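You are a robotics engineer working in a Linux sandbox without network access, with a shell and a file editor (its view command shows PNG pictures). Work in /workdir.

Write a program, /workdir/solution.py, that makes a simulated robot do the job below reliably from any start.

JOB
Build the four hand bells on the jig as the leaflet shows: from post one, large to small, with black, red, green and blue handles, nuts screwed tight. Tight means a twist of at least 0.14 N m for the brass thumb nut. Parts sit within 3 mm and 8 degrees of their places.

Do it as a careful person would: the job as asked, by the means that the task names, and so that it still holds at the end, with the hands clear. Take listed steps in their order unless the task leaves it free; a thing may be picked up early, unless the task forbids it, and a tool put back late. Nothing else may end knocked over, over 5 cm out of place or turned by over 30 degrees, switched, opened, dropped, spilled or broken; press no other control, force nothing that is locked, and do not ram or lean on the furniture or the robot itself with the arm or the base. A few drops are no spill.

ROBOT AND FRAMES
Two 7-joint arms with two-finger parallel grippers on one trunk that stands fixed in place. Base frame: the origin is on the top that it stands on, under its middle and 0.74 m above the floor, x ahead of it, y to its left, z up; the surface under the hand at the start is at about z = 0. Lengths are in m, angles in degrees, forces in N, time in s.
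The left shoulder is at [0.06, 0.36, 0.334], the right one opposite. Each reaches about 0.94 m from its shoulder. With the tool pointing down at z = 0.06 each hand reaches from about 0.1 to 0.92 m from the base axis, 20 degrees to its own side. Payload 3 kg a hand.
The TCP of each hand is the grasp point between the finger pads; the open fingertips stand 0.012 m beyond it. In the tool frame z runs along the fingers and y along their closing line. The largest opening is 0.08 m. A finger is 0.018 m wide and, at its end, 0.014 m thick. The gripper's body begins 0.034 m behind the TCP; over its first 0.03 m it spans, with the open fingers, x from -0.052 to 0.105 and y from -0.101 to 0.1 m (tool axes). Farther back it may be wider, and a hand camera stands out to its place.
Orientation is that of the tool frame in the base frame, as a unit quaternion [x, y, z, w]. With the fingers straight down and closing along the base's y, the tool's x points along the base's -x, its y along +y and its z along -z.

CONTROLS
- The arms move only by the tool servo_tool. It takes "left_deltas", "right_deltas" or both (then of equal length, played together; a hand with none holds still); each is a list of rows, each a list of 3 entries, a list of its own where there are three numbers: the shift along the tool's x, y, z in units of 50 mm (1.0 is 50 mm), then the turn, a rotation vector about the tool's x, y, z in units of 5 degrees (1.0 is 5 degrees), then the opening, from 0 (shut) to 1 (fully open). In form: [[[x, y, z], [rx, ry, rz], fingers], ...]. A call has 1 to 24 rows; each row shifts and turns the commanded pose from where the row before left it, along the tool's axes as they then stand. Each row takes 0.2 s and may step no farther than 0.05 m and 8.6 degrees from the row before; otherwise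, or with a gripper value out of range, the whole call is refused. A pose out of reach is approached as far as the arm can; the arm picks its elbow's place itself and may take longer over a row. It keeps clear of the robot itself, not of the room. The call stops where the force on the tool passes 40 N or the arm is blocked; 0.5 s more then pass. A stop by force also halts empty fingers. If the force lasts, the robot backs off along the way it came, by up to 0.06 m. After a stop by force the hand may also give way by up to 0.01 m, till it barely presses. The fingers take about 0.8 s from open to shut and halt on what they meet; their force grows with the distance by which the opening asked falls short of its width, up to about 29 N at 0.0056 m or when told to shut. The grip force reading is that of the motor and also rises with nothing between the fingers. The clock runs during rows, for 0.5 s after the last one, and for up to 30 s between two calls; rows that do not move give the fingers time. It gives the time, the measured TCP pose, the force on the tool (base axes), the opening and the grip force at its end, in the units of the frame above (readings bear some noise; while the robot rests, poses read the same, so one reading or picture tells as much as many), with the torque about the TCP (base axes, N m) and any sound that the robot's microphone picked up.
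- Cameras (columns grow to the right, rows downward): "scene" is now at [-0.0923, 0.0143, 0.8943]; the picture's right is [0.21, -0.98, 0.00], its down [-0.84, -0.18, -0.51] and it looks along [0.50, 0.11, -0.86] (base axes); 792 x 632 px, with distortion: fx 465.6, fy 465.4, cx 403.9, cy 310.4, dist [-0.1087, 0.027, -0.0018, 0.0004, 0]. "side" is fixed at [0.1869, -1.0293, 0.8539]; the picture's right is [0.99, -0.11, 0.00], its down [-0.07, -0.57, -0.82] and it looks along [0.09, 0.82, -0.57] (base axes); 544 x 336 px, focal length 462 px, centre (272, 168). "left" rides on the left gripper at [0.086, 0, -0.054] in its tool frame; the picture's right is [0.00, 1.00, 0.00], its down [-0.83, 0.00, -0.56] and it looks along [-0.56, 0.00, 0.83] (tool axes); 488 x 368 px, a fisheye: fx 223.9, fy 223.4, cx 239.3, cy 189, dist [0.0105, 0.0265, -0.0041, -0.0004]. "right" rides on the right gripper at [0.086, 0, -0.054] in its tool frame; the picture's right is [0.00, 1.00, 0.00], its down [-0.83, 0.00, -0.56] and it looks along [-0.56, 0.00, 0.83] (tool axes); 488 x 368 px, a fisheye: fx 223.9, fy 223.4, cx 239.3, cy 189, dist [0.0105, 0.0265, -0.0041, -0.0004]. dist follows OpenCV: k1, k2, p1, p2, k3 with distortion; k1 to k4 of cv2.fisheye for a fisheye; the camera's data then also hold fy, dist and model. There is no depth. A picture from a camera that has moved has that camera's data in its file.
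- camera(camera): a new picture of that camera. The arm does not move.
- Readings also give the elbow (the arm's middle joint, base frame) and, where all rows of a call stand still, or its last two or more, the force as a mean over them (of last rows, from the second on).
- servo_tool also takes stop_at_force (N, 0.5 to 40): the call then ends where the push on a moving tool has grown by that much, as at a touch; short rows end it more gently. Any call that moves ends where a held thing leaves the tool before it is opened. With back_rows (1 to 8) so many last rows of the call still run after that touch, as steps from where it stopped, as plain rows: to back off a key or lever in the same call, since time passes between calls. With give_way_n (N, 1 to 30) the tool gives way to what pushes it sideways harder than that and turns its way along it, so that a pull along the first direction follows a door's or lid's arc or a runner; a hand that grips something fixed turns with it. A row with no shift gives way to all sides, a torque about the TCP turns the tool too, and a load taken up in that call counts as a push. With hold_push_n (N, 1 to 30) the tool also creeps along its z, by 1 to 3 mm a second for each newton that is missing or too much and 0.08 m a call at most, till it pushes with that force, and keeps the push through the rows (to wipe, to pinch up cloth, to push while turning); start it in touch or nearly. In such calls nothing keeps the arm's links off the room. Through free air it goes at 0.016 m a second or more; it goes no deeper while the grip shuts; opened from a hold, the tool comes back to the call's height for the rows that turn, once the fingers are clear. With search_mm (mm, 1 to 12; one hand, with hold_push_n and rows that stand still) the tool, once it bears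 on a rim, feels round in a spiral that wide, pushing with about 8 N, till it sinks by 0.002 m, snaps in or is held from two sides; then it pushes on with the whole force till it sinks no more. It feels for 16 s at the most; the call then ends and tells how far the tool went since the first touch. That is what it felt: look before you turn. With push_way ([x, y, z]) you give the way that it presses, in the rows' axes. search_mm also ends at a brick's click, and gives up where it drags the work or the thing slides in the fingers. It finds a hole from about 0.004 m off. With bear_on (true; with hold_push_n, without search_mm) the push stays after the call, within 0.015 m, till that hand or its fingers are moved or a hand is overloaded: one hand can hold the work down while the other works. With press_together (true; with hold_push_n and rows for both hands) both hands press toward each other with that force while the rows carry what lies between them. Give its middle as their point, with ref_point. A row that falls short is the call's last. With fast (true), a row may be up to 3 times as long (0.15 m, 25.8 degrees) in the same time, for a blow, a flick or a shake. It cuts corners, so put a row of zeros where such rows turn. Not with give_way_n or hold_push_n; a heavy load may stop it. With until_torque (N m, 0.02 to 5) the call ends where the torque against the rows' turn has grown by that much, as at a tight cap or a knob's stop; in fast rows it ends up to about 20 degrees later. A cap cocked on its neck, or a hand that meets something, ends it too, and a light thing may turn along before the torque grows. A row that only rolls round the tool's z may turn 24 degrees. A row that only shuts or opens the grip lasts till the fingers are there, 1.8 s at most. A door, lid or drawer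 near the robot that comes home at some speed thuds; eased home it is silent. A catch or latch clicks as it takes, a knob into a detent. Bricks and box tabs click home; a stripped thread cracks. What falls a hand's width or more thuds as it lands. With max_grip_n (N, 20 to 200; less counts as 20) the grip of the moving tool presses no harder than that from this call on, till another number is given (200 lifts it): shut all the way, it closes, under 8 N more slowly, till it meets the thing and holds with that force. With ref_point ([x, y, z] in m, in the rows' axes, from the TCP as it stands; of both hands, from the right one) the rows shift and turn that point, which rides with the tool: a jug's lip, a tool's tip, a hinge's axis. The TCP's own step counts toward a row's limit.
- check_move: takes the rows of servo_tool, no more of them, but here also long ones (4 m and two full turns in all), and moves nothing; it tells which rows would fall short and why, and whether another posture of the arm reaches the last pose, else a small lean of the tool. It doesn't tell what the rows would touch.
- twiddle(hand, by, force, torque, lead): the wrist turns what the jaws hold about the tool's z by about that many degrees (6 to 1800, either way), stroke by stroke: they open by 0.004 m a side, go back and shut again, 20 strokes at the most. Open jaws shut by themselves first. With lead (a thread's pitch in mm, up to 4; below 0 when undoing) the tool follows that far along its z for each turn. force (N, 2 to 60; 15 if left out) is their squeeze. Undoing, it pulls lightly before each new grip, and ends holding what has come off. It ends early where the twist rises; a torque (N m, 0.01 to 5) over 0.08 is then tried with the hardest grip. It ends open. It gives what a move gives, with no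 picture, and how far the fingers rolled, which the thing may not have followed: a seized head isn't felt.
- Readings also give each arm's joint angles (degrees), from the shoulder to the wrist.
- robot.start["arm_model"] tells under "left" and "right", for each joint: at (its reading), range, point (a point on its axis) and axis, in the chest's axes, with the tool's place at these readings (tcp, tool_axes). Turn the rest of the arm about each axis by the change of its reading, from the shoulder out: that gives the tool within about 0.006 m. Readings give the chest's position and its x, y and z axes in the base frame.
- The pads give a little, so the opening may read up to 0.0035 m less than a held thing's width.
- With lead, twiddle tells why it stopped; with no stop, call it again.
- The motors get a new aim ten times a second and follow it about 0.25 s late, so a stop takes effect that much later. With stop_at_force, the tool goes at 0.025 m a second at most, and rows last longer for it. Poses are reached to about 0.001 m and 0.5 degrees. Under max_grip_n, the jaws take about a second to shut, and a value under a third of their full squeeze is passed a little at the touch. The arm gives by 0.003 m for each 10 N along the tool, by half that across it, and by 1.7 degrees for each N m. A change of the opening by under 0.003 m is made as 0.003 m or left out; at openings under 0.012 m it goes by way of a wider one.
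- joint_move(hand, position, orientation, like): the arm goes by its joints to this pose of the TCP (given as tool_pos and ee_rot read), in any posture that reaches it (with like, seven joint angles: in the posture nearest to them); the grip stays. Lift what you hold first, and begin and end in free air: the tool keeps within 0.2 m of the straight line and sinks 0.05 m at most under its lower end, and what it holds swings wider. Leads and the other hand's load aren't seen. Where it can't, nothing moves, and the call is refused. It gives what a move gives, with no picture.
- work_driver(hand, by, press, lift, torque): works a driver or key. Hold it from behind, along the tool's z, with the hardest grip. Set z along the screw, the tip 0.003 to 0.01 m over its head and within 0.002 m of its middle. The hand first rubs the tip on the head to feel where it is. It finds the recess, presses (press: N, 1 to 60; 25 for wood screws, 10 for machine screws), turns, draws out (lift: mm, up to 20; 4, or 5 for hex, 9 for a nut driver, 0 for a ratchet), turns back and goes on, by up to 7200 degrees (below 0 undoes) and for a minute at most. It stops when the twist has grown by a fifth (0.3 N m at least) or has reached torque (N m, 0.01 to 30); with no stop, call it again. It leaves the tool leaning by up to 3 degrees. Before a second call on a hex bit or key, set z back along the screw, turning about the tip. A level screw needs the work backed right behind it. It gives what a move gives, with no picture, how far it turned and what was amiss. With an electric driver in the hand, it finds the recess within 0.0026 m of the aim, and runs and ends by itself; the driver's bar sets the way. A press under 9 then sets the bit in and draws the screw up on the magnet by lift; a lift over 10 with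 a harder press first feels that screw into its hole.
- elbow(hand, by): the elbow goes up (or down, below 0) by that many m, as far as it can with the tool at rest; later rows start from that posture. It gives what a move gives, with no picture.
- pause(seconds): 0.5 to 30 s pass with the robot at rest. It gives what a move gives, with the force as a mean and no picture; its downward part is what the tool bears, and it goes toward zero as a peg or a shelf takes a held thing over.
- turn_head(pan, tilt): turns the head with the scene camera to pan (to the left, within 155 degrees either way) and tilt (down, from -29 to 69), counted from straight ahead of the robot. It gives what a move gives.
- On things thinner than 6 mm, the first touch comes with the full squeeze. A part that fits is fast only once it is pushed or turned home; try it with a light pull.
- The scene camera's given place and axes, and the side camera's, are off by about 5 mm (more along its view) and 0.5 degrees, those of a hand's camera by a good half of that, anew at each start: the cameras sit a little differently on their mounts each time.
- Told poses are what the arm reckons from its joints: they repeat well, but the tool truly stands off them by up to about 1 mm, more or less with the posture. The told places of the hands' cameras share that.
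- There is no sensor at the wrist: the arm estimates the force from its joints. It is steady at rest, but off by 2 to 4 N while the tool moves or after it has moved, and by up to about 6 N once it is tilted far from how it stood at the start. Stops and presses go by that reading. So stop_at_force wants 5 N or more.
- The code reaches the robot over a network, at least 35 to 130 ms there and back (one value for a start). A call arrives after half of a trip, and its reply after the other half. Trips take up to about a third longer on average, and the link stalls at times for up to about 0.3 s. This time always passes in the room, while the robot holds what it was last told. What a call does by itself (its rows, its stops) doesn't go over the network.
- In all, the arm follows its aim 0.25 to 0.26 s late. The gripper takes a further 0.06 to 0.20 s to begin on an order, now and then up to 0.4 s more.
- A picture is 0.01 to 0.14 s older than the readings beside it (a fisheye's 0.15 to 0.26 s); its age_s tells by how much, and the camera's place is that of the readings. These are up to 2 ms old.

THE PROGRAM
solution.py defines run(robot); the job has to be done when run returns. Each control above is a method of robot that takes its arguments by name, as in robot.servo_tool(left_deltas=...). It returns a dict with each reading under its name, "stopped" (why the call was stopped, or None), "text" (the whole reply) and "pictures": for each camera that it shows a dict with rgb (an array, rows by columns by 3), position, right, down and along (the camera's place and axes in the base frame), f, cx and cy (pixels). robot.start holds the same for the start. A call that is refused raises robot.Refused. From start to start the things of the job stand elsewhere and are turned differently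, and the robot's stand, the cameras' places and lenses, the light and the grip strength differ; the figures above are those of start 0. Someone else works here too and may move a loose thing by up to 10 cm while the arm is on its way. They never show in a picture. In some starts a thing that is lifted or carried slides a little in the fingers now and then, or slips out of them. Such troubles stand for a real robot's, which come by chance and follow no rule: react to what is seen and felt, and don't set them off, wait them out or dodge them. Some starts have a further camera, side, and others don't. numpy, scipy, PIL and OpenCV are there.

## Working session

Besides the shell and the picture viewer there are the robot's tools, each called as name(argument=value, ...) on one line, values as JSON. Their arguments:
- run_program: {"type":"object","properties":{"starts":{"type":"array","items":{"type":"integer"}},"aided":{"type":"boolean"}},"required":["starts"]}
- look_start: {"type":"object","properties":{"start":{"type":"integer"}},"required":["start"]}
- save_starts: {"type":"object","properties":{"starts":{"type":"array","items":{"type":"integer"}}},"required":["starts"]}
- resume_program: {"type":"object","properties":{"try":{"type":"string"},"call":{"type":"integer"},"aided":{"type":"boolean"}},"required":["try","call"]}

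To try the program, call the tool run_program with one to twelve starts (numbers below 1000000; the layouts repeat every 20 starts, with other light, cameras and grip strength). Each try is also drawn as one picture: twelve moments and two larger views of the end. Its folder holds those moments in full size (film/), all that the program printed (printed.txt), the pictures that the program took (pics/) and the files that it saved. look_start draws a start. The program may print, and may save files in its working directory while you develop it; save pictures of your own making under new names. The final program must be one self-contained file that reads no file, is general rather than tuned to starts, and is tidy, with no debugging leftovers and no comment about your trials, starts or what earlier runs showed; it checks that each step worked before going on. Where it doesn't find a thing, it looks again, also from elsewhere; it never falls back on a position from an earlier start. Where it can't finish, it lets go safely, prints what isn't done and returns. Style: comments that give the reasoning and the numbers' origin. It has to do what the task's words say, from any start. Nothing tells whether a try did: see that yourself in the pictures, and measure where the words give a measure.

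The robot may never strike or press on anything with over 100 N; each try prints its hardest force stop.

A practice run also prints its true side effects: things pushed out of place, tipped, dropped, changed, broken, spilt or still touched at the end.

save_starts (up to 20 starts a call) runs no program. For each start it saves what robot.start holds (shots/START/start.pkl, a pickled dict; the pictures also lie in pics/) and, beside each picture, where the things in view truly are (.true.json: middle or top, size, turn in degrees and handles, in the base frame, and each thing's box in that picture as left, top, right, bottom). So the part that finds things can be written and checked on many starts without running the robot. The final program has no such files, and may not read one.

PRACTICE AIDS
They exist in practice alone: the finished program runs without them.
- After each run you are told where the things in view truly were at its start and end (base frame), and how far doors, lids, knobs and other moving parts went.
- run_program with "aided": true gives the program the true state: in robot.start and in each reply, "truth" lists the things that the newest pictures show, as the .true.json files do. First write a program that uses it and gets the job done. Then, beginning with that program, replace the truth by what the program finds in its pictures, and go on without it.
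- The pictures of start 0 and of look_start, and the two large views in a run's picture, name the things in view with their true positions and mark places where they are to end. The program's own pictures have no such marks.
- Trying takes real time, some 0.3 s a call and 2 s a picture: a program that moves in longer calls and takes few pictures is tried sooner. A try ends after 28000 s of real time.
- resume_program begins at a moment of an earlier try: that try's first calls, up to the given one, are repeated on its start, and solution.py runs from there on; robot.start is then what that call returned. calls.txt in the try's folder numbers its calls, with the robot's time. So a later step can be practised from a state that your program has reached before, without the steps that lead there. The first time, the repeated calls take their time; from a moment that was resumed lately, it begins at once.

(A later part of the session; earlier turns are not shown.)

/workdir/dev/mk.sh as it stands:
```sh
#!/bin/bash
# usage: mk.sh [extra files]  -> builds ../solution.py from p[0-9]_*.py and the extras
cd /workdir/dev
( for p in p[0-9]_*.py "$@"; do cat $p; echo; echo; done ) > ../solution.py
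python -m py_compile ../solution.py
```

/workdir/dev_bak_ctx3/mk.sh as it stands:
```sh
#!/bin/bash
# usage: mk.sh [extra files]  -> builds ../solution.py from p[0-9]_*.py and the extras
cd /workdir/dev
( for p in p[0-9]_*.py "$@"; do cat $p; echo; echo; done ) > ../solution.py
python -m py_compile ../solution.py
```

```bash
cd /workdir/dev; cat p5_plan.py p6_bench.py
```

```text
# ------------------------------------------------------------------------ keeping the hand clear

def block(centre, top, radius=0.0, yaw=0.0, length=0.0, width=0.0):
    """An obstacle: all that lies under `top` and within `radius` of a level rectangle."""
    return [*centre[:2], *heading(yaw)[:2], length / 2, width / 2, radius, top]


def part_blocks(part):
    blocks = []
    sin, cos = abs(part.axis[2]), math.hypot(*part.axis[:2])
    for (low, low_radius), (high, high_radius) in zip(part.shape.profile, part.shape.profile[1:]):
        middle, radius = part.base + part.axis * (low + high) / 2, max(low_radius, high_radius)
        top = middle[2] + sin * (high - low) / 2 + cos * radius
        blocks.append(block(middle, top, sin * radius, bearing(part.axis), cos * (high - low), 2 * (1 - sin) * radius))
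    return blocks


def rim_blocks(frame, top=RIM_TOP):
    length, width = frame.length - RIM_WIDTH, frame.width - RIM_WIDTH
    return [block(frame.point(side * along / 2, side * across / 2, 0), top, RIM_WIDTH / 2, frame.yaw, length - along, width - across)
            for side in (-1, 1) for along, across in ((length, 0), (0, width))]


# The arm that is not at work is parked pointing away from the job. A shoulder is 0.26 wide across
# its arm but only 0.12 along it, so this leaves the other hand the most room.
PARK_YAW, PARK_REACH = {"left": 115, "right": -115}, 0.6
# The robot itself: the head's pole with its foot and bracket, and the arms' bases and shoulders.
ROBOT_BLOCKS = [block([-0.01, 0], 1.0, 0.04), block([0, 0], 0.1, 0.06), block([0.02, 0], 0.11, 0, 0, 0.12, 0.05),
                *(block(shoulder, 0.14, 0.085) for shoulder in SHOULDER.values()),
                *(block(SHOULDER[side], 0.45, 0.065, yaw + 90, 0.14) for side, yaw in PARK_YAW.items())]
WALL = block([0.72 + 0.5, 0], 1.0, 0, 0, 1.0, 4.0)  # it stands at x = 0.74 behind the table


def clearance(points, blocks):
    """The least distance from points to blocks, or 5 cm if it is more; negative inside one."""
    x, y, cos, sin, half_length, half_width, radius, top = blocks.T
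    middle = points.mean(0)
    reach = np.linalg.norm(points - middle, axis=1).max() + 0.05
    near = (np.hypot(x - middle[0], y - middle[1]) < reach + half_length + half_width + radius) & (top > points[:, 2].min() - 0.05)
    x, y, cos, sin, half_length, half_width, radius, top = blocks[near].T
    dx, dy = points[:, :1] - x, points[:, 1:2] - y
    beside = np.hypot(np.maximum(abs(dx * cos + dy * sin) - half_length, 0), np.maximum(abs(dy * cos - dx * sin) - half_width, 0))
    return np.maximum(beside - radius, points[:, 2:] - top).min(initial=0.05)


def veil(view, blocks, trust):
    """Lessens the weight of the pixels that show these blocks."""
    ring = circle(np.zeros(3), 1, 32)[0][1::2]
    weight = np.ones_like(view.clear)
    for x, y, cos, sin, half_length, half_width, radius, top in blocks:
        corners = np.sign(ring) * [half_length, half_width, 0] + (radius + 1.5 * MM) * ring
        foot = polygon([x, y, 0] + corners @ [[cos, sin, 0], [-sin, cos, 0], UP], 0.01)[0]
        for loop in view.pixels(foot + np.linspace(0, top, 2 + round(top / (3 * MM)))[:, None, None] * UP):
            cv2.fillPoly(weight, [loop.round().astype(np.int32)], trust)
    view.clear *= weight


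def box_points(xs, ys, zs, spacing):
    """Points on the faces of a box; its bounds and their spacing are in mm."""
    steps = [np.linspace(low, high, 1 + math.ceil(abs(high - low) / spacing)) for low, high in (xs, ys, zs)]
    grid = np.stack(np.meshgrid(*steps, indexing="ij"), -1) * MM
    inside = np.zeros(grid.shape[:3], bool)
    inside[1:-1, 1:-1, 1:-1] = True
    return grid[~inside]


FINGERTIP, FINGER_HALF_WIDTH = 0.012, 0.009
# The hand behind its fingers, in tool axes, as measured in pictures: the palm, the box on its
# back, the camera with its bracket, and the wrist.
HAND_BODY = np.vstack([box_points((-20, 20), (-103, 103), (-60, -34), 10), box_points((-30, 30), (-103, 103), (-100, -60), 20),
                       box_points((-52, -26), (-16, 16), (-80, -38), 10), box_points((20, 70), (-16, 16), (-80, -57), 10),
                       box_points((80, 92), (-16, 16), (-80, -45), 10), box_points((92, 105), (-16, 16), (-80, -60), 10),
                       box_points((44, 88), (-30, 30), (-160, -120), 20),
                       *(circle(-z * UP, radius, 24)[0] for z, radius in ((0.1, 0.045), (0.14, 0.05), (0.2, 0.06), (0.29, 0.05)))])


@cache
def finger_points(width, opening):
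    """The room that the fingers need to close from an opening to a width. They thicken upward."""
    one = np.vstack([box_points((-9, 9), (width / MM / 2, opening / MM / 2 + thickness), zs, 3.5)
                     for zs, thickness in (((-5, 12), 14), ((-13, -5), 20), ((-34, -13), 26))])
    return np.vstack([one, one * [1, -1, 1]])


def finger_drop(pitch):
    """How far the fingers' lowest corner hangs under the TCP."""
    return FINGERTIP * math.cos(math.radians(pitch)) + FINGER_HALF_WIDTH * abs(math.sin(math.radians(pitch)))


def reach_merit(side, point, axes):
    """How easily an arm reaches a pose from the travel height; -inf if it cannot. It is folded
    most where its wrist passes the shoulder's height."""
    if point[2] > TRAVEL_Z:
        return -math.inf
    merit = 25
    for z in (point[2], max(point[2], SHOULDER[side][2] + HAND_LENGTH * axes[2, 2]), TRAVEL_Z):
        merit = min(merit, best_posture(side, at(point, z), axes)[1])
        if merit == -math.inf:
            return merit
    # A forearm that reaches across the robot comes near the head's pole.
    x, y, _ = point - SHOULDER[side]
    share = -SHOULDER[side][1] / y if y * SHOULDER[side][1] < 0 else math.inf
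    return merit - 2000 * max(0, 0.15 - SHOULDER[side][0] - share * x) if share < 0.85 else merit


def room_merit(point, axes, width, opening, blocks):
    """How much room the hand has at a pose; -inf if it has none. The fingers' places are known to
    a millimetre or two, the rest of the hand and what it passes only to several."""
    fingers = clearance(point + finger_points(width, opening) @ axes.T, blocks)
    if fingers <= 0:
        return -math.inf
    body = point + HAND_BODY @ axes.T
    rest = min(clearance(body, blocks), body[:, 2].min() - TRAY_FLOOR)
    return 40 * min(fingers / (5 * MM), 1) + 40 * min(rest / (20 * MM), 1) if rest > 4 * MM else -math.inf


@dataclass(eq=False)
class Grip:
    """A way of holding a part: the TCP's pose, the part's width there and the opening to come in with."""
    side: str
    point: np.ndarray
    yaw: float
    pitch: float
    width: float
    opening: float
    merit: float = 0.0
    rights: bool = False  # whether a lying part can be stood up from this grip

    @property
    def axes(self):
        return hand_axes(self.yaw, self.pitch)


def best_of(options, blocks, wanted=lambda grip: True):
    """The grip with the most merit, to which reach and room are added; None if none will do."""
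    reachable = [replace(grip, merit=grip.merit + reach_merit(grip.side, grip.point, grip.axes)) for grip in options]
    best = None
    for grip in sorted(reachable, key=lambda grip: -grip.merit):
        bar = best.merit if best else -math.inf
        if grip.merit + 80 <= bar or grip.merit == -math.inf:
            break
        grip.merit += room_merit(grip.point, grip.axes, grip.width, grip.opening, blocks)
        if grip.merit > bar and wanted(grip):
            best = grip
    return best
# ------------------------------------------------------------------ what is known of the table

TRAYS = {"felt": (CUP_TRAY_SIZE, HOLDERS), "card": (SMALL_TRAY_SIZE, PEGS)}
SMALL_PARTS = [FERRULE, *HANDLES, NUT]


def nearer_side(point):
    return min(SHOULDER, key=lambda side: apart(point, SHOULDER[side]))


def tray_of(shape):
    return "card" if shape in SMALL_PARTS else "felt"


class Bench:
    """The two arms and all that the cameras have shown so far."""

    def __init__(self, robot):
        self.robot = robot
        self.arms = {side: Arm(robot, side) for side in SHOULDER}
        self.jig, self.trays, self.clutter = None, {}, np.zeros((0, 3))
        # The parts last seen in and around each tray, and those that were found or put elsewhere.
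        self.loose = {place: [] for place in (*TRAYS, "astray")}
        self.bells = [[] for _ in range(4)]  # the parts on each post
        self.failed_parts = []  # one entry for each time that a loose part could not be picked up

    def fittings(self):
        """The blocks of the trays' rims, holders and pegs, and of the jig's edges and posts."""
        jig, cup_tray, small_tray = self.jig, self.trays["felt"], self.trays["card"]
        return [*rim_blocks(cup_tray), *rim_blocks(small_tray), *rim_blocks(jig, PLATE_TOP),
                *(block(post_top(jig, index), POST_TOP, 0, jig.yaw, POST_WIDTH, POST_WIDTH) for index in range(4)),
                *(block(cup_tray.point(*place, 0), HOLDER_TOP, 0, cup_tray.yaw, HOLDER_WIDTH, HOLDER_WIDTH) for place in HOLDERS),
                *(block(small_tray.point(*place, 0), PEG_TOP, 2.5 * MM) for place in PEGS)]

    def blocks(self, spare=()):
        """Everything that the hand has to miss, but for the parts in `spare`."""
        blocks = [*ROBOT_BLOCKS, WALL, *self.fittings(), block(self.jig.centre, PLATE_TOP, 0, self.jig.yaw, *JIG_SIZE)]
        blocks += [block(cell, cell[2], CLUTTER_CELL / 2) for cell in self.clutter]
        for parts in (*self.loose.values(), *self.bells):
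            blocks += [piece for part in parts if all(part is not other for other in spare) for piece in part_blocks(part)]
        return np.array(blocks)

    def masked(self, views, shape=None):
        """Views for finding a loose part: without the bells, and for a rod with less trust in the
        fittings, whose long edges look like one."""
        views = [View(view.picture, view.mount) for view in views]
        for view in views:
            veil(view, [piece for bell in self.bells for part in bell for piece in part_blocks(part)], 0)
            veil(view, self.fittings() if shape is FALLEN_ROD else [], 0.5)
        return views

    def floor_under(self, point):
        """The height that a loose part rests at; None on the clutter, the robot and the jig's posts."""
        on_clutter = (np.linalg.norm(self.clutter[:, :2] - point[:2], axis=1) < 0.7 * CLUTTER_CELL).any()
        on_post = any(apart(point, post_top(self.jig, index)) < POST_WIDTH for index in range(4))
        if on_clutter or on_post or clearance(at(point, 0)[None], np.array([*ROBOT_BLOCKS, WALL])) < 0:
            return None
        if self.jig.holds(point):
            return PLATE_TOP
        return TRAY_FLOOR if any(tray.holds(point) for tray in self.trays.values()) else 0.0

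    def park(self, arm):
        """Swings an arm back, clear of the other arm and of the head's view."""
        if not arm.parked:
            yaw = PARK_YAW[arm.side]
            arm.go(at(SHOULDER[arm.side] + PARK_REACH * heading(yaw), TRAVEL_Z), hand_axes(yaw))
            arm.parked = True

    def take(self, side):
        """One arm works at a time, while the other is parked."""
        for arm in self.arms.values():
            if arm.side != side:
                self.park(arm)
        self.arms[side].parked = False
        return self.arms[side]

    def views_of(self, target, distance, ways, sides=tuple(SHOULDER)):
        """Yields a picture of a place for each way (yaw, lean) of seeing it that an open hand can get to."""
        for yaw, lean in ways:
            options = []
            for side, turn, pitch in product(sides, range(-60, 61, 15), range(0, 46, 9)):
                point, _ = viewpoint(target, distance, yaw + turn, lean, pitch)
                # The optical axis leans 34 degrees at pitch 0; the lower part of the picture shows the hand.
                off_centre = abs(lean + pitch - 25)
                options.append(Grip(side, point, yaw + turn, pitch, FULL_OPENING, FULL_OPENING,
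                                    -abs(turn) - 2 * off_centre - 20 * self.arms[side].parked))
            if pose := best_of(options, self.blocks()):
                arm = self.take(pose.side)
                arm.opening = FULL_OPENING
                arm.go(pose.point, pose.axes)
                yield arm.look()

    def overview(self, centre, distance=0.28):
        """Two pictures from above, from places apart, so that heights show and highlights move."""
        side = nearer_side(centre)
        radial = bearing(centre - SHOULDER[side])
        views = [view for way in (-1, 1) for view in self.views_of(
            at(centre + way * 0.04 * heading(radial + 90), 0), distance, [(radial + way * 25, 0)], [side])]
        if not views:
            raise Trouble(f"no hand gets a view of {np.round(centre, 2)}")
        return views

    def look_from_head(self):
        """Finds the jig, the trays and the clutter roughly, to about a centimetre."""
        for arm in self.arms.values():
            arm.move(np.array([min(arm.point[0], TRAVEL_X), arm.point[1], TRAVEL_Z]))
            self.park(arm)
        for pan, tilt in ((10, 66), (25, 60), (-10, 60)):
            self.robot.turn_head(pan=pan, tilt=tilt)
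            time.sleep(0.3)
            view = View(self.robot.camera(camera="scene")["pictures"]["scene"])
            middle = np.array([0.35, 0.1, 0])
            jig = find_frame(view, "jig", JIG_SIZE, PLATE_TOP, middle, 0.6)
            trays = {colour: find_frame(view, colour, size, TRAY_FLOOR, middle, 0.6) for colour, (size, _) in TRAYS.items()}
            if jig and all(trays.values()):
                self.jig, self.trays, self.clutter = jig, trays, find_clutter(view, [jig, *trays.values()])
                return
        raise Trouble("the jig and its two trays are not in sight")

    def calibrate(self, colour):
        """Looks a tray over with the nearer hand, and finds how that hand's camera is mounted."""
        side = nearer_side(self.trays[colour].centre)
        arm, views = self.arms[side], []
        for distance in (0.34, 0.28, 0.31, 0.26):
            aimed_at = self.trays[colour].centre
            views += self.overview(aimed_at, distance)
            arm.mount, sharpness = fit_mount(views)
            latest = [View(view.picture, arm.mount) for view in views[-2:]]
            found = self.refit_tray(colour, latest) and apart(self.trays[colour].centre, aimed_at) < 0.03
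            log("calibrate", sharpness, found)
            if found and len(views) > 2 and sharpness > 0.6:
                self.stock(colour, latest)
                return
        raise Trouble(f"the {side} camera does not show the tray and its own fingers clearly")

    def refit_tray(self, colour, views):
        """Notes where views show a tray. Returns whether they do."""
        tray, strength = find_tray(views, colour, *TRAYS[colour], self.trays[colour].centre)
        log("tray", strength)
        if strength > 0.3:
            self.trays[colour] = tray
        return strength > 0.3

    def read_jig(self):
        """Looks at both long sides of the jig. The digits are on one, and run from left to right."""
        for distance in (0.19, 0.22):
            yaws = self.jig.yaw + 90, self.jig.yaw - 90
            views = [view for yaw in yaws for view in self.views_of(
                at(self.jig.centre - self.jig.width / 2 * heading(yaw), 0.012), distance, [(yaw, 30)])]
            if len(views) < 2:
                continue
            self.jig, strength = refit_frame(views, self.jig, jig_outline, 0.018)
            contrasts = [digit_contrast(view, self.jig) for view in views]
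            if strength > 0.35 and abs(contrasts[0] - contrasts[1]) > 0.12:
                if contrasts[1] > contrasts[0]:
                    self.jig = self.jig.reversed()
                return
        raise Trouble("the digits on the jig cannot be made out")

    def stock(self, colour, views, wanted=None):
        """Notes the parts that views show in and around a tray."""
        tray, placed = self.trays[colour], [part.shape for bell in self.bells for part in bell]
        shapes = [shape for shape in (CUPS if colour == "felt" else SMALL_PARTS)
                  if placed.count(shape) < (4 if shape in (FERRULE, NUT) else 1)]
        self.loose[colour] = find_parts(self.masked(views), shapes, wanted, tray.centre, self.floor_under)
        if colour == "felt":
            self.loose[colour] += find_rods(views, tray)
        self.loose["astray"] = [part for part in self.loose["astray"] if part.shape is FALLEN_ROD or (
            apart(part.middle, tray.centre) > 0.15 and not any(map(part.overlaps, self.loose[colour])))]

    def forget(self, part):
        """Strikes a part off the lists, under whichever sighting of it."""
        self.loose = {place: [other for other in parts if not (other.shape is part.shape and other.overlaps(part))]
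                      for place, parts in self.loose.items()}

    def note(self, part):
        self.forget(part)
        self.loose["astray"].append(part)

    def strays(self, shape, place):
        """The parts of a shape around a place that have not been seen by their tray."""
        views = self.overview(place, 0.26)
        known = [part for parts in self.loose.values() for part in parts]
        if shape is ROD:
            # A collar cannot lie inside another part.
            return [rod for rod in find_fallen_rods(self.masked(views, FALLEN_ROD), self.floor_under)
                    if not any(apart(rod.base + SHANK_LENGTH * rod.axis, other.middle) < other.shape.radius + 5 * MM
                               or (other.shape is FALLEN_ROD and rod.overlaps(other)) for other in known)]
        return [part for part in find_parts(self.masked(views), [shape], shape, place, self.floor_under)
                if not any(map(part.overlaps, known))]

    def sightings(self, shape):
        """Yields lists of the loose parts of a shape: first those by their tray, then any others on the table."""
        colour = tray_of(shape)
        views = self.overview(self.trays[colour].centre)
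        self.refit_tray(colour, views)
        self.stock(colour, views, shape)
        yield [part for part in self.loose[colour] if part.shape is shape]
        yield [part for part in self.loose["astray"] if part.shape.name == shape.name]
        home = self.trays[colour].centre
        low, high = sorted(tray.centre[1] for tray in self.trays.values())
        places = [np.array([x, y, 0]) for x in (0.24, 0.46) for y in np.linspace(low - 0.2, high + 0.2, 6)]
        for place in [home] + sorted(places, key=lambda place: apart(place, home)):
            try:
                yield self.strays(shape, place)
            except Trouble as trouble:
                print(trouble)

    def look_closely(self, part):
        """A loose part as three near views show it, or None if they do not."""
        radial = bearing(part.middle - SHOULDER[nearer_side(part.middle)])
        views = list(self.views_of(part.middle, 0.17, [(radial, 0), (radial + 90, 28), (radial - 90, 28)]))
        seen, fit = fit_pose(self.masked(views, part.shape), part, self.floor_under(part.middle), True) if views else (part, 0)
        log("closely", len(views), part, seen, fit)
        self.forget(part)
        if fit < least_fit(part.shape) or self.floor_under(seen.middle) is None:
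            return None
        self.note(seen)
        return seen

    def failures_at(self, part):
        return sum(apart(part.middle, old.middle) < 0.008 and old.shape is part.shape for old in self.failed_parts)
```

```bash
cd /workdir/dev; sed -n 1,330p p7_job.py
```

```text
# ------------------------------------------------------------------------------------- the job

# The leaflet's steps in order, each for posts one to four.
LEAFLET = [[ROD] * 4, CUPS, [FERRULE] * 4, HANDLES, [NUT] * 4]
ROD_TIP = POST_TOP + ROD.height
CUP_TOP = 0.075  # every cup hangs by its crown on the rod's collar
NUT_START = 5.5 * MM  # how far a nut slips onto the rod before its thread takes
PALM_ROOM = 0.027  # how far a rod may come up between the fingers; the palm is 0.034 behind the TCP
FLOOR_GAP = 1.5 * MM
THREAD_PITCH_MM = 0.8
NUT_TURN = 2190  # how far a nut turns till it bears on the handle
NUT_TORQUE = 0.2  # N m; well over the 0.14 asked for, and under what makes the pads slip
# Offsets (forward, sideways) in mm to try when a part does not go on. Forward comes first, since
# a picture tells distance less well than direction. A bore finds the rod from about 1.3 mm off.
PECKS = [(0, 0), (1.4, 0), (-1.4, 0), (0.6, 1.3), (-0.6, -1.3), (-0.6, 1.3), (0.6, -1.3),
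         (2.9, 0), (-2.9, 0), (2.1, 1.4), (-2.1, -1.4), (-2.1, 1.4), (2.1, -1.4)]
TWISTS = (6, -6, 13, -13)  # a square shank goes into its socket when it is turned right to about 4 degrees


def grip_height(shape):
    """Where a part is taken, from its base: where it is widest and straight-sided."""
    if shape in CUPS:
        return shape.height - 0.014
    return {ROD: 0.059, FALLEN_ROD: 0.045, FERRULE: 0.005, NUT: 0.0055}.get(shape, 0.040)


def home_height(shape):
    """Where a part's base comes to rest on the bell; for the nut, before it is screwed down."""
    if shape in CUPS:
        return CUP_TOP - shape.height
    return {ROD: POST_TOP, FERRULE: CUP_TOP, NUT: ROD_TIP - NUT_START}.get(shape, CUP_TOP + FERRULE.height)


def entry_height(shape):
    """Where a part's base is when it meets the post's top or the rod's tip."""
    if shape in CUPS:
        return ROD_TIP - shape.height + 3 * MM
    return POST_TOP + SHANK_LENGTH if shape is ROD else ROD_TIP


def righting(held):
    """The hand's pitch that brings a held part most nearly upright, and the tilt that remains. The pitch
    is limited by where the hand's camera or its back meets the floor; a rod's shank must also face the camera."""
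    limits = (-62, -45) if held.shape is FALLEN_ROD else (-45, 60) if grip_height(held.shape) > 0.03 else (-30, 45)
    pitch = np.clip(math.degrees(math.atan2(held.axis[0], -held.axis[2])), *limits)
    return pitch, held.carried(np.zeros(3), hand_axes(0, pitch)).tilt


def safe_tilt(shape):
    """A part let go at this tilt falls back on its base: two thirds of the angle at which it would tip."""
    if shape is FALLEN_ROD:
        return 2
    return 6 if shape in HANDLES else 2 / 3 * math.degrees(math.atan2(shape.profile[0, 1], 0.45 * shape.height))


def pinched(part):
    """A part in tool axes, once the closing fingers have centred it and laid it along or across their pads."""
    if abs(part.axis[1]) > 0.95:
        return part.moved([0, -part.middle[1], 0])
    axis, height = unit(part.axis * [1, 0, 1]), -part.base @ part.axis
    return Part(part.shape, (part.base + height * part.axis) * [1, 0, 1] - height * axis, axis)


def lying_holds(part):
    """Yields the ways to close on a part that does not stand: the hand's yaw, the height on the part's
    axis, the part's width there, the opening to come in with, and the sine of the skew between them."""
    shape = part.shape
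    rod = shape is FALLEN_ROD
    for turn, along in product(range(0, 360, 15), (0, -10, -19, 10, 20, 30) if rod else (0,)):
        yaw, height = bearing(part.axis) + turn, grip_height(shape) + along * MM
        width, skew = 2 * shape.radius_at(height), abs(part.axis @ heading(yaw + 90))
        # Fingers that close askew on a thin rod turn it till it lies along their pads.
        if skew < (0.9 if rod else 0.2):
            yield yaw, height, width, (width + 2 * FINGER_HALF_WIDTH * skew) / math.sqrt(1 - skew ** 2), skew
        elif skew > 0.97 and turn % 90 == 0 and shape in SMALL_PARTS:
            yield yaw, shape.height / 2, shape.height, shape.height, skew


def hover(grip, top):
    """Where the hand looks from at a thing's top: that then lies straight ahead of the fingers,
    and in the clear over them in the picture."""
    rise = max(0.055, 0.08 - top[2])
    return top + rise * (UP + math.tan(math.radians(grip.pitch)) * heading(grip.yaw))


class Builder(Bench):
    """The steps of the job."""

    def __init__(self, robot):
        super().__init__(robot)
        self.failed_grips = []
        self.grip, self.held = None, None  # the last grip, and the part in it in tool axes
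        self.tight = [False] * 4

    # Picking up.

    def untried(self, grip):
        """The grip, with less merit if one like it has failed."""
        alike = sum(apart(grip.point, old.point) < 0.012 and abs(wrap(grip.yaw - old.yaw, 180)) < 25 for old in self.failed_grips)
        return replace(grip, merit=grip.merit - 60 * alike)

    def standing_grip(self, part, index=None, spare=()):
        """The best grip on a standing part; with a post's index, one from which it can be put on that post."""
        height = grip_height(part.shape)
        width = 2 * part.shape.radius_at(height)
        options = []
        for side, yaw, pitch in product(SHOULDER, range(0, 360, 15), (0, 15, 30, 45, -15)):
            point = part.base + max(height, finger_drop(pitch) + FLOOR_GAP) * UP
            for play, shift in ((12, 0), (6, 0), (8, 3), (8, -3)):
                merit = play - 4 * abs(shift) - 0.4 * abs(pitch) - 20 * self.arms[side].parked
                options.append(self.untried(Grip(side, point + shift * MM * heading(yaw), yaw, pitch, width, width + play * MM, merit)))
        blocks = self.blocks([part, *spare])

        def workable(grip):
            above = hover(grip, part.top)
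            sight = np.linspace(part.top, above + grip.axes @ CAMERA_IN_TOOL, 20)
            return (clearance(sight[1:], blocks) > 4 * MM and best_of([replace(grip, point=above)], blocks)
                    and (index is None or self.placing(grip, part.seen_from(grip.point, grip.axes), index)))

        return best_of(options, blocks, workable)

    def pick_standing(self, part, grip):
        arm = self.take(grip.side)
        arm.opening = grip.opening
        arm.go(hover(grip, part.top), grip.axes)
        log("hover", grip)
        seen = recognise(arm.look(), part, 6 * MM)
        if seen is None:
            raise Trouble(f"the {part.shape.name} is not where it was seen")
        self.close_on(seen, replace(grip, point=grip.point + seen.base - part.base))

    def close_on(self, part, grip):
        """Comes straight down round a part, takes it and lifts it."""
        arm = self.arms[grip.side]
        arm.set_fingers(grip.opening)
        arm.move(at(grip.point, arm.point[2]))
        arm.move(at(grip.point, part.hoops()[..., 2].max() + finger_drop(grip.pitch) + 5 * MM))
        if not arm.lower_to(grip.point[2]):
            raise Trouble(f"a finger met something beside the {part.shape.name}")
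        self.grip, self.held = grip, pinched(part.seen_from(arm.reached, grip.axes))
        gap = arm.set_fingers(0)
        log("gap", part, gap, grip)
        if not -3.5 * MM < gap - grip.width < 2.5 * MM:
            self.let_go()
            raise Trouble(f"the fingers closed to {gap / MM:.1f} mm on the {part.shape.name}")
        self.forget(part)
        arm.rise()
        self.check_hold()

    def holding(self):
        return self.arms[self.grip.side].reading("finger_gap") > max(self.grip.width - 5 * MM, 2 * MM)

    def check_hold(self):
        if not self.holding():
            raise Trouble(f"the {self.held.shape.name} slipped out of the fingers")

    def let_go(self):
        self.arms[self.grip.side].set_fingers(self.grip.width + 0.012)
        self.held = None

    def put_back(self):
        """Returns the held part to where it was taken from."""
        arm = self.arms[self.grip.side]
        arm.go(self.grip.point + (0.06 + ROD_HANG) * UP, self.grip.axes)
        arm.lower_to(self.grip.point[2])
        self.note(self.held.carried(self.grip.point, self.grip.axes))
        self.let_go()
        arm.rise()

    # Putting on.

    def axis_of(self, index):
        """The top of the post, or the tip of the rod in it, as last seen."""
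        bell = self.bells[index]
        return at(bell[0].base, ROD_TIP) if bell else post_top(self.jig, index)

    def placing(self, grip, held, index):
        """The hand's best pose for letting a held part go on a post; None if there is none."""
        shape, lift = held.shape, -(grip.axes @ held.base)[2]
        base = at(self.axis_of(index), max(home_height(shape), ROD_TIP - PALM_ROOM - lift if self.bells[index] else 0))
        # The rod's square shank stands square to its tray, and has to be square to the jig.
        yaws = grip.yaw + self.jig.yaw - self.trays["felt"].yaw + np.arange(0, 360, 90) if shape is ROD else range(0, 360, 15)
        # Looking across the jig, the camera has the plain table behind the rod.
        options = [self.untried(replace(grip, point=base - hand_axes(yaw, grip.pitch) @ held.base, yaw=yaw, opening=grip.width + 0.012,
                                        merit=15 * abs(math.sin(math.radians(yaw - self.jig.yaw))))) for yaw in yaws]
        return best_of(options, self.blocks(self.bells[index]),
                       lambda pose: reach_merit(pose.side, self.aiming_point(pose, held, index), pose.axes) > -math.inf)

    def aiming_point(self, pose, held, index):
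        """The hand's place for a look at the post or rod: the held part is above and beyond it."""
        lowest = self.axis_of(index)[2] + 0.015 + (ROD_HANG if held.shape is ROD else 0)
        return at(self.axis_of(index), lowest) + (held.shape.radius + 0.012) * heading(pose.yaw) - pose.axes @ held.base

    def aim(self, view, index):
        """Where a view shows the post's top or the rod's tip."""
        bell, expected = self.bells[index], self.axis_of(index)
        if bell:
            last = replace(bell[-1], base=at(expected, bell[-1].base[2]))
            outline = last.shape.outline(view, last.base)
            if last.shape is not ROD:
                outline = joined(outline, shaft_outline(view, expected, ROD_TIP - last.top[2]))
        else:
            outline = post_outline(self.jig, index)
        shift, strength = fit_shift([(view, outline)], 6 * MM)
        log("aim", index, expected, shift, strength)
        if strength < 0.25:
            raise Trouble(f"post {index + 1} is not where it was seen")
        if not bell and socket_covered([view], expected + shift):
            raise Trouble(f"something covers the socket of post {index + 1}")
        return expected + shift

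    def feel_on(self, pose, entry):
        """Feels around the hand's place `entry` till the held part goes in or on, and lets go of it at the
        height of `pose`."""
        arm, shape = self.arms[pose.side], self.held.shape
        rod = shape in (ROD, FALLEN_ROD)
        # A socket's chamfer and a cup's crown lead in from farther off than a plain bore does.
        scale = (1.6 if rod or shape in CUPS else 1.0) * MM
        clear = entry[2] + 4 * MM + rod * (ROD_HANG - SHANK_LENGTH)
        # A bore is on once it is 4 mm down; a shank has to go nearly home, as it can jam in the chamfer.
        depth, enough = (SHANK_LENGTH + 0.5 * MM, 8 * MM) if rod else (7.5 * MM, 4 * MM)
        tries = [(*offset, 0) for offset in PECKS]
        tries[1:1] = [(0, 0, twist) for twist in TWISTS if rod]
        arm.move(at(entry, arm.point[2]))
        for forward, sideways, twist in tries:
            axes = hand_axes(pose.yaw + twist, pose.pitch)
            spot = entry + (pose.axes - axes) @ self.held.base + scale * (forward * heading(pose.yaw) + sideways * heading(pose.yaw + 90))
            arm.centre_on(at(spot, clear), axes)
            arm.lower_to(entry[2] - depth, step=2 * MM)
            self.check_hold()
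            log("peck", forward, sideways, twist, (arm.reached - entry), arm.reading("finger_gap"))
            if arm.reached[2] < entry[2] - enough:
                break
            arm.move(at(arm.point, clear))
        else:
            raise Trouble(f"the {shape.name} does not go in place")
        if not rod and arm.reached[2] > pose.point[2] + 1 * MM:
            arm.lower_to(pose.point[2] - 0.5 * MM)
        log("down", arm.reached - pose.point)
        self.let_go()

    def put_on(self, index):
        """Puts the held part into the post or onto its rod, letting go of it as low as the palm allows."""
        arm, held = self.arms[self.grip.side], self.held
        pose = self.placing(self.grip, held, index)
        if pose is None:
            raise Trouble(f"the hand finds no room over post {index + 1}")
        log("pose", pose)
        self.failed_grips.append(pose)
        arm.go(self.aiming_point(pose, held, index), pose.axes)
        self.check_hold()
        target = self.aim(arm.look(), index)
        self.feel_on(pose, at(target, entry_height(held.shape)) - pose.axes @ held.base)
        self.failed_grips.pop()
        above = hover(pose, at(target, ROD_TIP + (NUT.height if held.shape is NUT else 0)))
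        arm.move(at(arm.point, above[2]))
        arm.move(above)
        if not self.confirm(held.shape, index, arm.look()):
            raise Trouble(f"the {held.shape.name} does not show on post {index + 1}")

    def confirm(self, shape, index, view):
        """Whether a view shows a part in its place on a bell; if so, it is noted there."""
        seen = recognise(view, Part(shape, at(self.axis_of(index), home_height(shape)), UP), 6 * MM if shape is ROD else 3 * MM)
        if seen:
            self.bells[index].append(seen)
        return seen is not None

    def inspect(self, shape, index):
        """Looks at a post from two more sides for a part that may have gone on it unseen."""
        target = at(self.axis_of(index), home_height(shape) + shape.height / 2)
        return any(self.confirm(shape, index, view) for view in self.views_of(target, 0.17, [(self.jig.yaw + turn, 25) for turn in (90, -90)]))

    # Parts that lie on their side or lean on something.

    def lying_grip(self, part, spare=(), must_right=False):
        """The best grip on a part that does not stand: if there is room, one from which it can be stood up."""
        shape, floor, options = part.shape, self.floor_under(part.middle), []
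        sides = [nearer_side(self.trays["felt"].centre)] if shape is FALLEN_ROD else SHOULDER  # only one arm reaches the holders
        for yaw, height, width, span, skew in lying_holds(part):
            centre, off_mark = part.base + height * part.axis, (height - grip_height(shape)) / MM
            for pitch in (0,) if 0.2 < skew < 0.95 else (45, 35, 25, 12, 0, -12, -22, -30):
                # The hand draws back along its fingers till they clear the floor.
                axes = hand_axes(yaw, pitch)
                back = max(0, floor + FLOOR_GAP + finger_drop(pitch) - centre[2]) / math.cos(math.radians(pitch))
                point = centre - back * axes[:, 2]
                tilt = righting(pinched(part.seen_from(point, axes)))[1]
                rights = skew < 0.2 and tilt <= safe_tilt(shape) and off_mark > -15
                merit = (200 - 2 * tilt - 100 * skew if rights else -4 * back / MM - abs(pitch) - 20 * skew) - abs(off_mark)
                ways = ((12, 0), (7, 0)) if skew < 0.95 else ((10, 0), (8, 3), (8, -3))
                options += [self.untried(Grip(side, point + shift * MM * heading(yaw), yaw, pitch, width, span + play * MM,
                                              merit + play - 20 * self.arms[side].parked, rights))
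                            for side, (play, shift) in product(sides, ways) if rights or not must_right]
        itself = np.array(part_blocks(part))

        def passes(grip):
            hand = np.vstack([HAND_BODY, finger_points(grip.opening, grip.opening)])
            return clearance(grip.point + hand @ grip.axes.T, itself) > 1.5 * MM

        return best_of(options, self.blocks([part, *spare]), passes)

    def drag(self, part):
        """Presses the shut fingertips on a part that no grip gets at, and slides it toward more room.
        Returns whether they can get there."""
        blocks, surface = self.blocks([part]), part.hoops().reshape(-1, 3)
        crest = surface[surface[:, 2] > surface[:, 2].max() - 0.3 * MM].mean(0)
        footprint = surface * [1, 1, 0] + (self.floor_under(part.middle) + 2 * MM) * UP
        now = min(0, clearance(footprint, blocks))

        def gain(way):
            rooms = [clearance(footprint + share * way, blocks) for share in np.linspace(0.1, 1, 10)]
            return rooms[-1] if min(rooms) > now - 0.5 * MM and self.on_table(part.middle + way) else -math.inf

        way = max((length * heading(yaw) for length in (0.02, 0.03, 0.04) for yaw in range(0, 360, 15)), key=gain)
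        # A lying part rolls back under the fingertips, so they start behind their middle.
        lead = 0 if part.upright else -0.005 * abs(np.cross(part.axis, unit(way))[2])
        options = []
        for side, yaw, pitch in product(SHOULDER, range(0, 360, 15), (0, 15, 30)):
            # Pitched fingers press with the edge of their tips.
            tips = hand_axes(yaw, pitch) @ [-FINGER_HALF_WIDTH * (pitch > 0), 0, FINGERTIP]
            merit = 20 * abs(heading(yaw + 90) @ unit(way)) - 2 * pitch - 20 * self.arms[side].parked
            options += [self.untried(Grip(side, crest - tips + lead * unit(way) + shift * MM * heading(yaw + turn), yaw, pitch, 0, 0, merit - 3 * shift))
                        for shift, turn in [(0, 0), *product((3, 6), (90, 270) if pitch else range(0, 360, 90))]]
        press = best_of(options, blocks, lambda grip: best_of([replace(grip, point=grip.point + way)], blocks))
        log("drag", part, way, gain(way), press)
        if press is None or gain(way) <= now:
            return False
        self.failed_grips.append(press)
        arm = self.take(press.side)
        arm.opening = 0
        arm.go(press.point + 0.06 * UP, press.axes)
```

```bash
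cd /workdir/dev; sed -n 331,620p p7_job.py
```

```text
        arm.move(press.point + 5 * MM * UP)
        if arm.lower_to(press.point[2] - 4 * MM, step=2 * MM):
            raise Trouble(f"the fingertips missed the {part.shape.name}")
        log("pressed", arm.reached - press.point, arm.reading("ft_force"))
        arm.glide(arm.point + way, step=4 * MM, hold_push_n=5)
        log("dragged", arm.reached - press.point, arm.reading("ft_force"))
        self.forget(part)
        self.note(part.moved(way))
        arm.move(arm.point + 0.02 * UP)
        return True

    def stand_up(self, part, grip):
        """Turns a lying part upright, or first lays it where there is room for that."""
        into_holder = part.shape is FALLEN_ROD and grip.rights
        if into_holder:
            self.sight_holders()
        self.take(grip.side).go(grip.point + 0.07 * UP, grip.axes)
        self.close_on(part, grip)
        if into_holder and (pose := self.holder_pose(range(0, 360, 15))):
            self.rehouse(pose)
        else:
            self.set_down()

    def set_down(self, keep_free=()):
        """Puts the held part on a free spot: upright if the hand can turn it so far, else lying with
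        its top away from the arm, which is how it is stood up most easily."""
        grip, held, shape, blocks = self.grip, self.held, self.held.shape, np.vstack([self.blocks(), *keep_free])
        arm, tray = self.arms[grip.side], self.trays[tray_of(shape)]
        # The palm is long and low when it is pitched, so what is tall has to be farther off than a rim.
        tall = blocks[blocks[:, -1] > 0.025]

        def appeal(spot):
            room = min(clearance(spot[None], blocks) - shape.radius, 0.035) + 0.3 * clearance(circle(at(spot, 0), 0.06)[0], tall)
            # An arm works most freely from 0.4 to 0.7 from its shoulder.
            return room - 0.1 * apart(spot, tray.centre) - 0.3 * max(0, abs(apart(spot, SHOULDER[grip.side]) - 0.55) - 0.15)

        spots = []
        for spot in sorted(level_grid(tray.centre, 0.36, 0.015).reshape(-1, 3), key=appeal, reverse=True):
            if self.on_table(spot) and self.floor_under(spot) is not None and all(apart(spot, other) > 0.025 for other in spots):
                spots.append(at(spot, self.floor_under(spot)))
        tilts = {pitch: held.carried(np.zeros(3), hand_axes(0, pitch)).tilt for pitch in range(-50, 66, 5)}
        upright = [pitch for pitch in tilts if tilts[pitch] <= safe_tilt(shape) and shape is not FALLEN_ROD]
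        flat = min(range(-45, 46, 5), key=lambda pitch: abs(tilts[pitch] - 90 - math.degrees(shape.dip)) + 0.1 * abs(pitch))
        options = []
        for spot, yaw, pitch in product(spots[:24], range(0, 360, 20), [flat, *upright]):
            part = held.carried(np.zeros(3), hand_axes(yaw, pitch))
            merit = 300 - 3 * part.tilt if pitch in upright else -abs(wrap(bearing(part.axis) - bearing(spot - SHOULDER[grip.side])))
            lift = max(-part.hoops()[..., 2].min(), finger_drop(pitch) + 0.5 * MM) + 0.5 * MM
            options.append(replace(grip, point=spot + lift * UP - at(part.middle, 0), yaw=yaw, pitch=pitch,
                                   opening=grip.width + 0.012, merit=merit + 2000 * appeal(spot)))

        def leads_on(pose):
            part = held.carried(pose.point, pose.axes)
            return (clearance(part.hoops().reshape(-1, 3), blocks) > 3 * MM
                    and (pose.pitch in upright or self.lying_grip(part, must_right=True)))

        pose = best_of(options, blocks, leads_on)
        log("set_down", pose, held.carried(pose.point, pose.axes) if pose else None)
        if pose is None:
            raise Trouble(f"there is no room to put the {shape.name} down")
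        arm.go(pose.point + 0.05 * UP, pose.axes)
        self.check_hold()
        arm.lower_to(pose.point[2], step=3 * MM)
        self.let_go()
        self.note(held.carried(pose.point, pose.axes))
        arm.move(arm.point + 0.06 * UP)

    def sight_holders(self):
        """Corrects the place of the rods' holders from a near view."""
        tray = self.trays["felt"]
        middle = tray.point(HOLDERS[0][0], 0, HOLDER_TOP)
        for view in self.views_of(middle, 0.18, [(bearing(middle - SHOULDER[nearer_side(middle)]), 0)]):
            self.trays["felt"], strength = refit_frame([view], tray, holders_outline, 4.5 * MM)
            log("holders", self.trays["felt"].centre - tray.centre, self.trays["felt"].yaw - tray.yaw, strength)

    def holder_pose(self, yaws):
        """The hand's best pose for the held rod standing in an empty holder; None if there is none."""
        pitch = righting(self.held)[0]
        tops = [self.trays["felt"].point(*place, HOLDER_TOP) for place in HOLDERS]
        options = [self.untried(replace(self.grip, point=top - SHANK_LENGTH * UP - hand_axes(yaw, pitch) @ self.held.base,
                                        yaw=yaw, pitch=pitch, merit=0.0))
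                   for top, yaw in product(tops, yaws) if all(apart(top, other.base) > 0.01 for other in self.loose["felt"])]
        return best_of(options, self.blocks())

    def rehouse(self, pose):
        """Puts the held rod back into a holder, from which it can be taken like the others."""
        arm = self.arms[pose.side]
        arm.go(at(pose.point, 0.2), pose.axes)
        self.check_hold()
        expected = self.held.carried(arm.reached, pose.axes).base
        base, yaw, strength = fit_shank(arm.look(), expected)
        log("shank", pose, base - expected, yaw, strength)
        self.held = self.held.moved(pose.axes.T @ (base - expected))
        pose = self.holder_pose(pose.yaw + self.trays["felt"].yaw - yaw + np.arange(0, 360, 90))
        log("pose", pose)
        if pose is None:
            raise Trouble("the hand finds no room over the holders")
        arm.go(pose.point + 0.06 * UP, pose.axes)
        self.feel_on(pose, pose.point + SHANK_LENGTH * UP)
        arm.rise()

    def on_table(self, point):
        """The table ends 0.32 to the side of each tray's middle, and at the wall."""
        low, high = sorted(tray.centre[1] for tray in self.trays.values())
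        return STAND_FRONT + 0.04 < point[0] < 0.62 and low - 0.24 < point[1] < high + 0.24

    # Screwing.

    def tighten(self, index):
        """Takes the nut on a rod from straight above and screws it down on the handle."""
        nut = self.bells[index][-1]
        width = 2 * NUT.radius
        options = [self.untried(Grip(side, nut.base + 0.011 * UP, yaw, 0, width, width + 0.012, -20 * self.arms[side].parked))
                   for side, yaw in product(SHOULDER, range(0, 360, 15))]
        blocks = self.blocks(self.bells[index])
        # A stroke of twiddle rolls the hand by up to 90 degrees each way; where room is short, less is asked for.
        for sweep in (90, 60, 40, 20):
            grip = best_of(options, blocks, lambda grip: all(
                best_of([replace(grip, yaw=grip.yaw + turn)], blocks) for turn in range(-sweep, sweep + 1, 10)))
            if grip:
                break
        if grip is None:
            raise Trouble(f"no hand can turn the nut on post {index + 1}")
        arm = self.take(grip.side)
        arm.opening = grip.opening
        self.failed_grips.append(grip)
        arm.go(hover(grip, nut.top), grip.axes)
        log("hover", grip)
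        seen = recognise(arm.look(), nut, 4 * MM)
        if seen is None:
            raise Trouble(f"the nut does not show on post {index + 1}")
        arm.move(at(seen.base, arm.point[2]))
        if not arm.lower_to(grip.point[2]):
            raise Trouble(f"a finger met the nut on post {index + 1}")
        rolled, ending = 0, None
        while rolled < 1.5 * NUT_TURN and not ending:
            arm.reply = self.robot.twiddle(hand=arm.side, by=900 if sweep == 90 else 2 * sweep, lead=THREAD_PITCH_MM, torque=NUT_TORQUE)
            rolled, ending = rolled + arm.reply["fingers rolled"], arm.reply["stopped"]
            log("twiddle", sweep, rolled, arm.reached, arm.reading("torque"), arm.reading("joint angles"), arm.reading("finger_gap"))
        arm.take_stock()
        arm.set_fingers(grip.opening)
        arm.rise()
        if "rose to the torque asked for" not in (ending or ""):
            raise Trouble(f"the nut on post {index + 1} did not get tight: {ending}")
        self.failed_grips.pop()
        self.tight[index] = True

    # The steps.

    def grip_on(self, part, index, spare=()):
        return self.standing_grip(part, index, spare) if part.upright else self.lying_grip(part, spare)

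    def take_up(self, part, grip):
        """Picks a standing part up, or stands a lying one up. A failure counts against part and grip."""
        self.failed_parts.append(part)
        self.failed_grips.append(grip)
        (self.pick_standing if part.upright else self.stand_up)(part, grip)
        self.failed_parts.remove(part)
        self.failed_grips.remove(grip)

    def make_room(self, part, index):
        """Moves a cup or handle away that keeps the hand from a part. Returns whether there was one."""
        near = sorted((other for parts in self.loose.values() for other in parts if other is not part and other.upright
                       and other.shape in CUPS + HANDLES and apart(other.middle, part.middle) < 0.16),
                      key=lambda other: apart(other.middle, part.middle))
        if not near or not self.grip_on(part, index, near):
            return False
        for other in sorted(near, key=lambda other: not self.grip_on(part, index, [other])):
            if grip := self.standing_grip(other):
                log("make_room", other, grip)
                self.take_up(other, grip)
                self.set_down([block(part.middle, 0.03, 0.11)])
                return True
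        return False

    def fetch(self, shape, index):
        """Gets a standing part into a hand. One that lies is stood up, and one that is hemmed in is
        given room; it then has to be fetched anew."""
        for count, parts in enumerate(self.sightings(shape)):
            hemmed_in = []
            log("sighted", count, *parts)
            for part in sorted(parts, key=lambda part: (self.failures_at(part), not part.upright)):
                if self.failures_at(part) >= 5:
                    continue
                plain = part.shape is ROD or (count == 0 and part.upright and not self.failures_at(part))
                seen = part if plain else self.look_closely(part)
                if seen is None:
                    self.failed_parts += [part] * 3
                    continue
                grip = self.grip_on(seen, index)
                log("chosen", seen, grip)
                if grip:
                    return self.take_up(seen, grip)
                hemmed_in.append(seen)
            for part in hemmed_in:
                self.failed_parts.append(part)
                if self.make_room(part, index) or (part.shape is not ROD and self.drag(part)):
                    return
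        raise Missing(f"no {shape.name} is to be seen within reach")

    def recover(self):
        """Lifts the hands clear after a step went wrong, and notes if a held part is gone."""
        for arm in self.arms.values():
            arm.rise()
        if self.held and not self.holding():
            self.held = None

    def add(self, shape, index):
        """Puts a part on its post, with new looks and other grips after each setback."""
        tries_left, doubtful, searches = 0, False, 0
        for _ in range(24):
            try:
                if self.held and tries_left:
                    tries_left -= 1
                    return self.put_on(index)
                if self.held:
                    self.put_back()
                if doubtful and self.inspect(shape, index):
                    return
                tries_left, doubtful = 0, False
                self.fetch(shape, index)
                tries_left = 3
            except Trouble as trouble:
                print(f"{trouble}; trying again")
                self.recover()
                # A part that left the fingers over its post may have gone on it.
                doubtful |= any(apart(arm.point, self.axis_of(index)) < 0.08 for arm in self.arms.values())
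                searches += isinstance(trouble, Missing)
                if searches == 2:
                    break
        if self.held:
            self.put_back()

    def screw_down(self, index):
        for _ in range(4):
            try:
                return self.tighten(index)
            except Trouble as trouble:
                print(f"{trouble}; trying again")
                self.recover()

    def build(self):
        self.look_from_head()
        for colour in TRAYS:
            self.calibrate(colour)
        self.read_jig()
        for step, shapes in enumerate(LEAFLET):
            for index, shape in enumerate(shapes):
                if len(self.bells[index]) == step:
                    self.add(shape, index)
                if len(self.bells[index]) == len(LEAFLET):
                    self.screw_down(index)

    def leave(self):
        """Frees both hands and takes them away from the work."""
        self.recover()
        if self.held:
            self.put_back()
        for arm in self.arms.values():
            self.park(arm)

    def undone(self):
        """What is still to do, in words."""
        for index, bell in enumerate(self.bells):
            lacking = [shapes[index].name for shapes in LEAFLET[len(bell):]]
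            if lacking:
                yield f"bell {index + 1} lacks: {', '.join(lacking)}"
            elif not self.tight[index]:
                yield f"the nut of bell {index + 1} is not tight"


def run(robot):
    builder = Builder(robot)
    for stage in (builder.build, builder.leave):
        try:
            stage()
        except (Trouble, robot.Refused) as trouble:
            print(f"Stopped: {trouble}")
    undone = list(builder.undone())
    print("Not done: " + "; ".join(undone) if undone else "All four bells are built and their nuts are tight.")
```

```bash
cd /workdir/dev; ./mk.sh dbg.py; wc -l ../solution.py; ls ../runs | tail -8
```

```text
2022 ../solution.py
023_start14
023_start16
024_start1
024_start2
025_start4
026_start0
027_start0
028_start0
```

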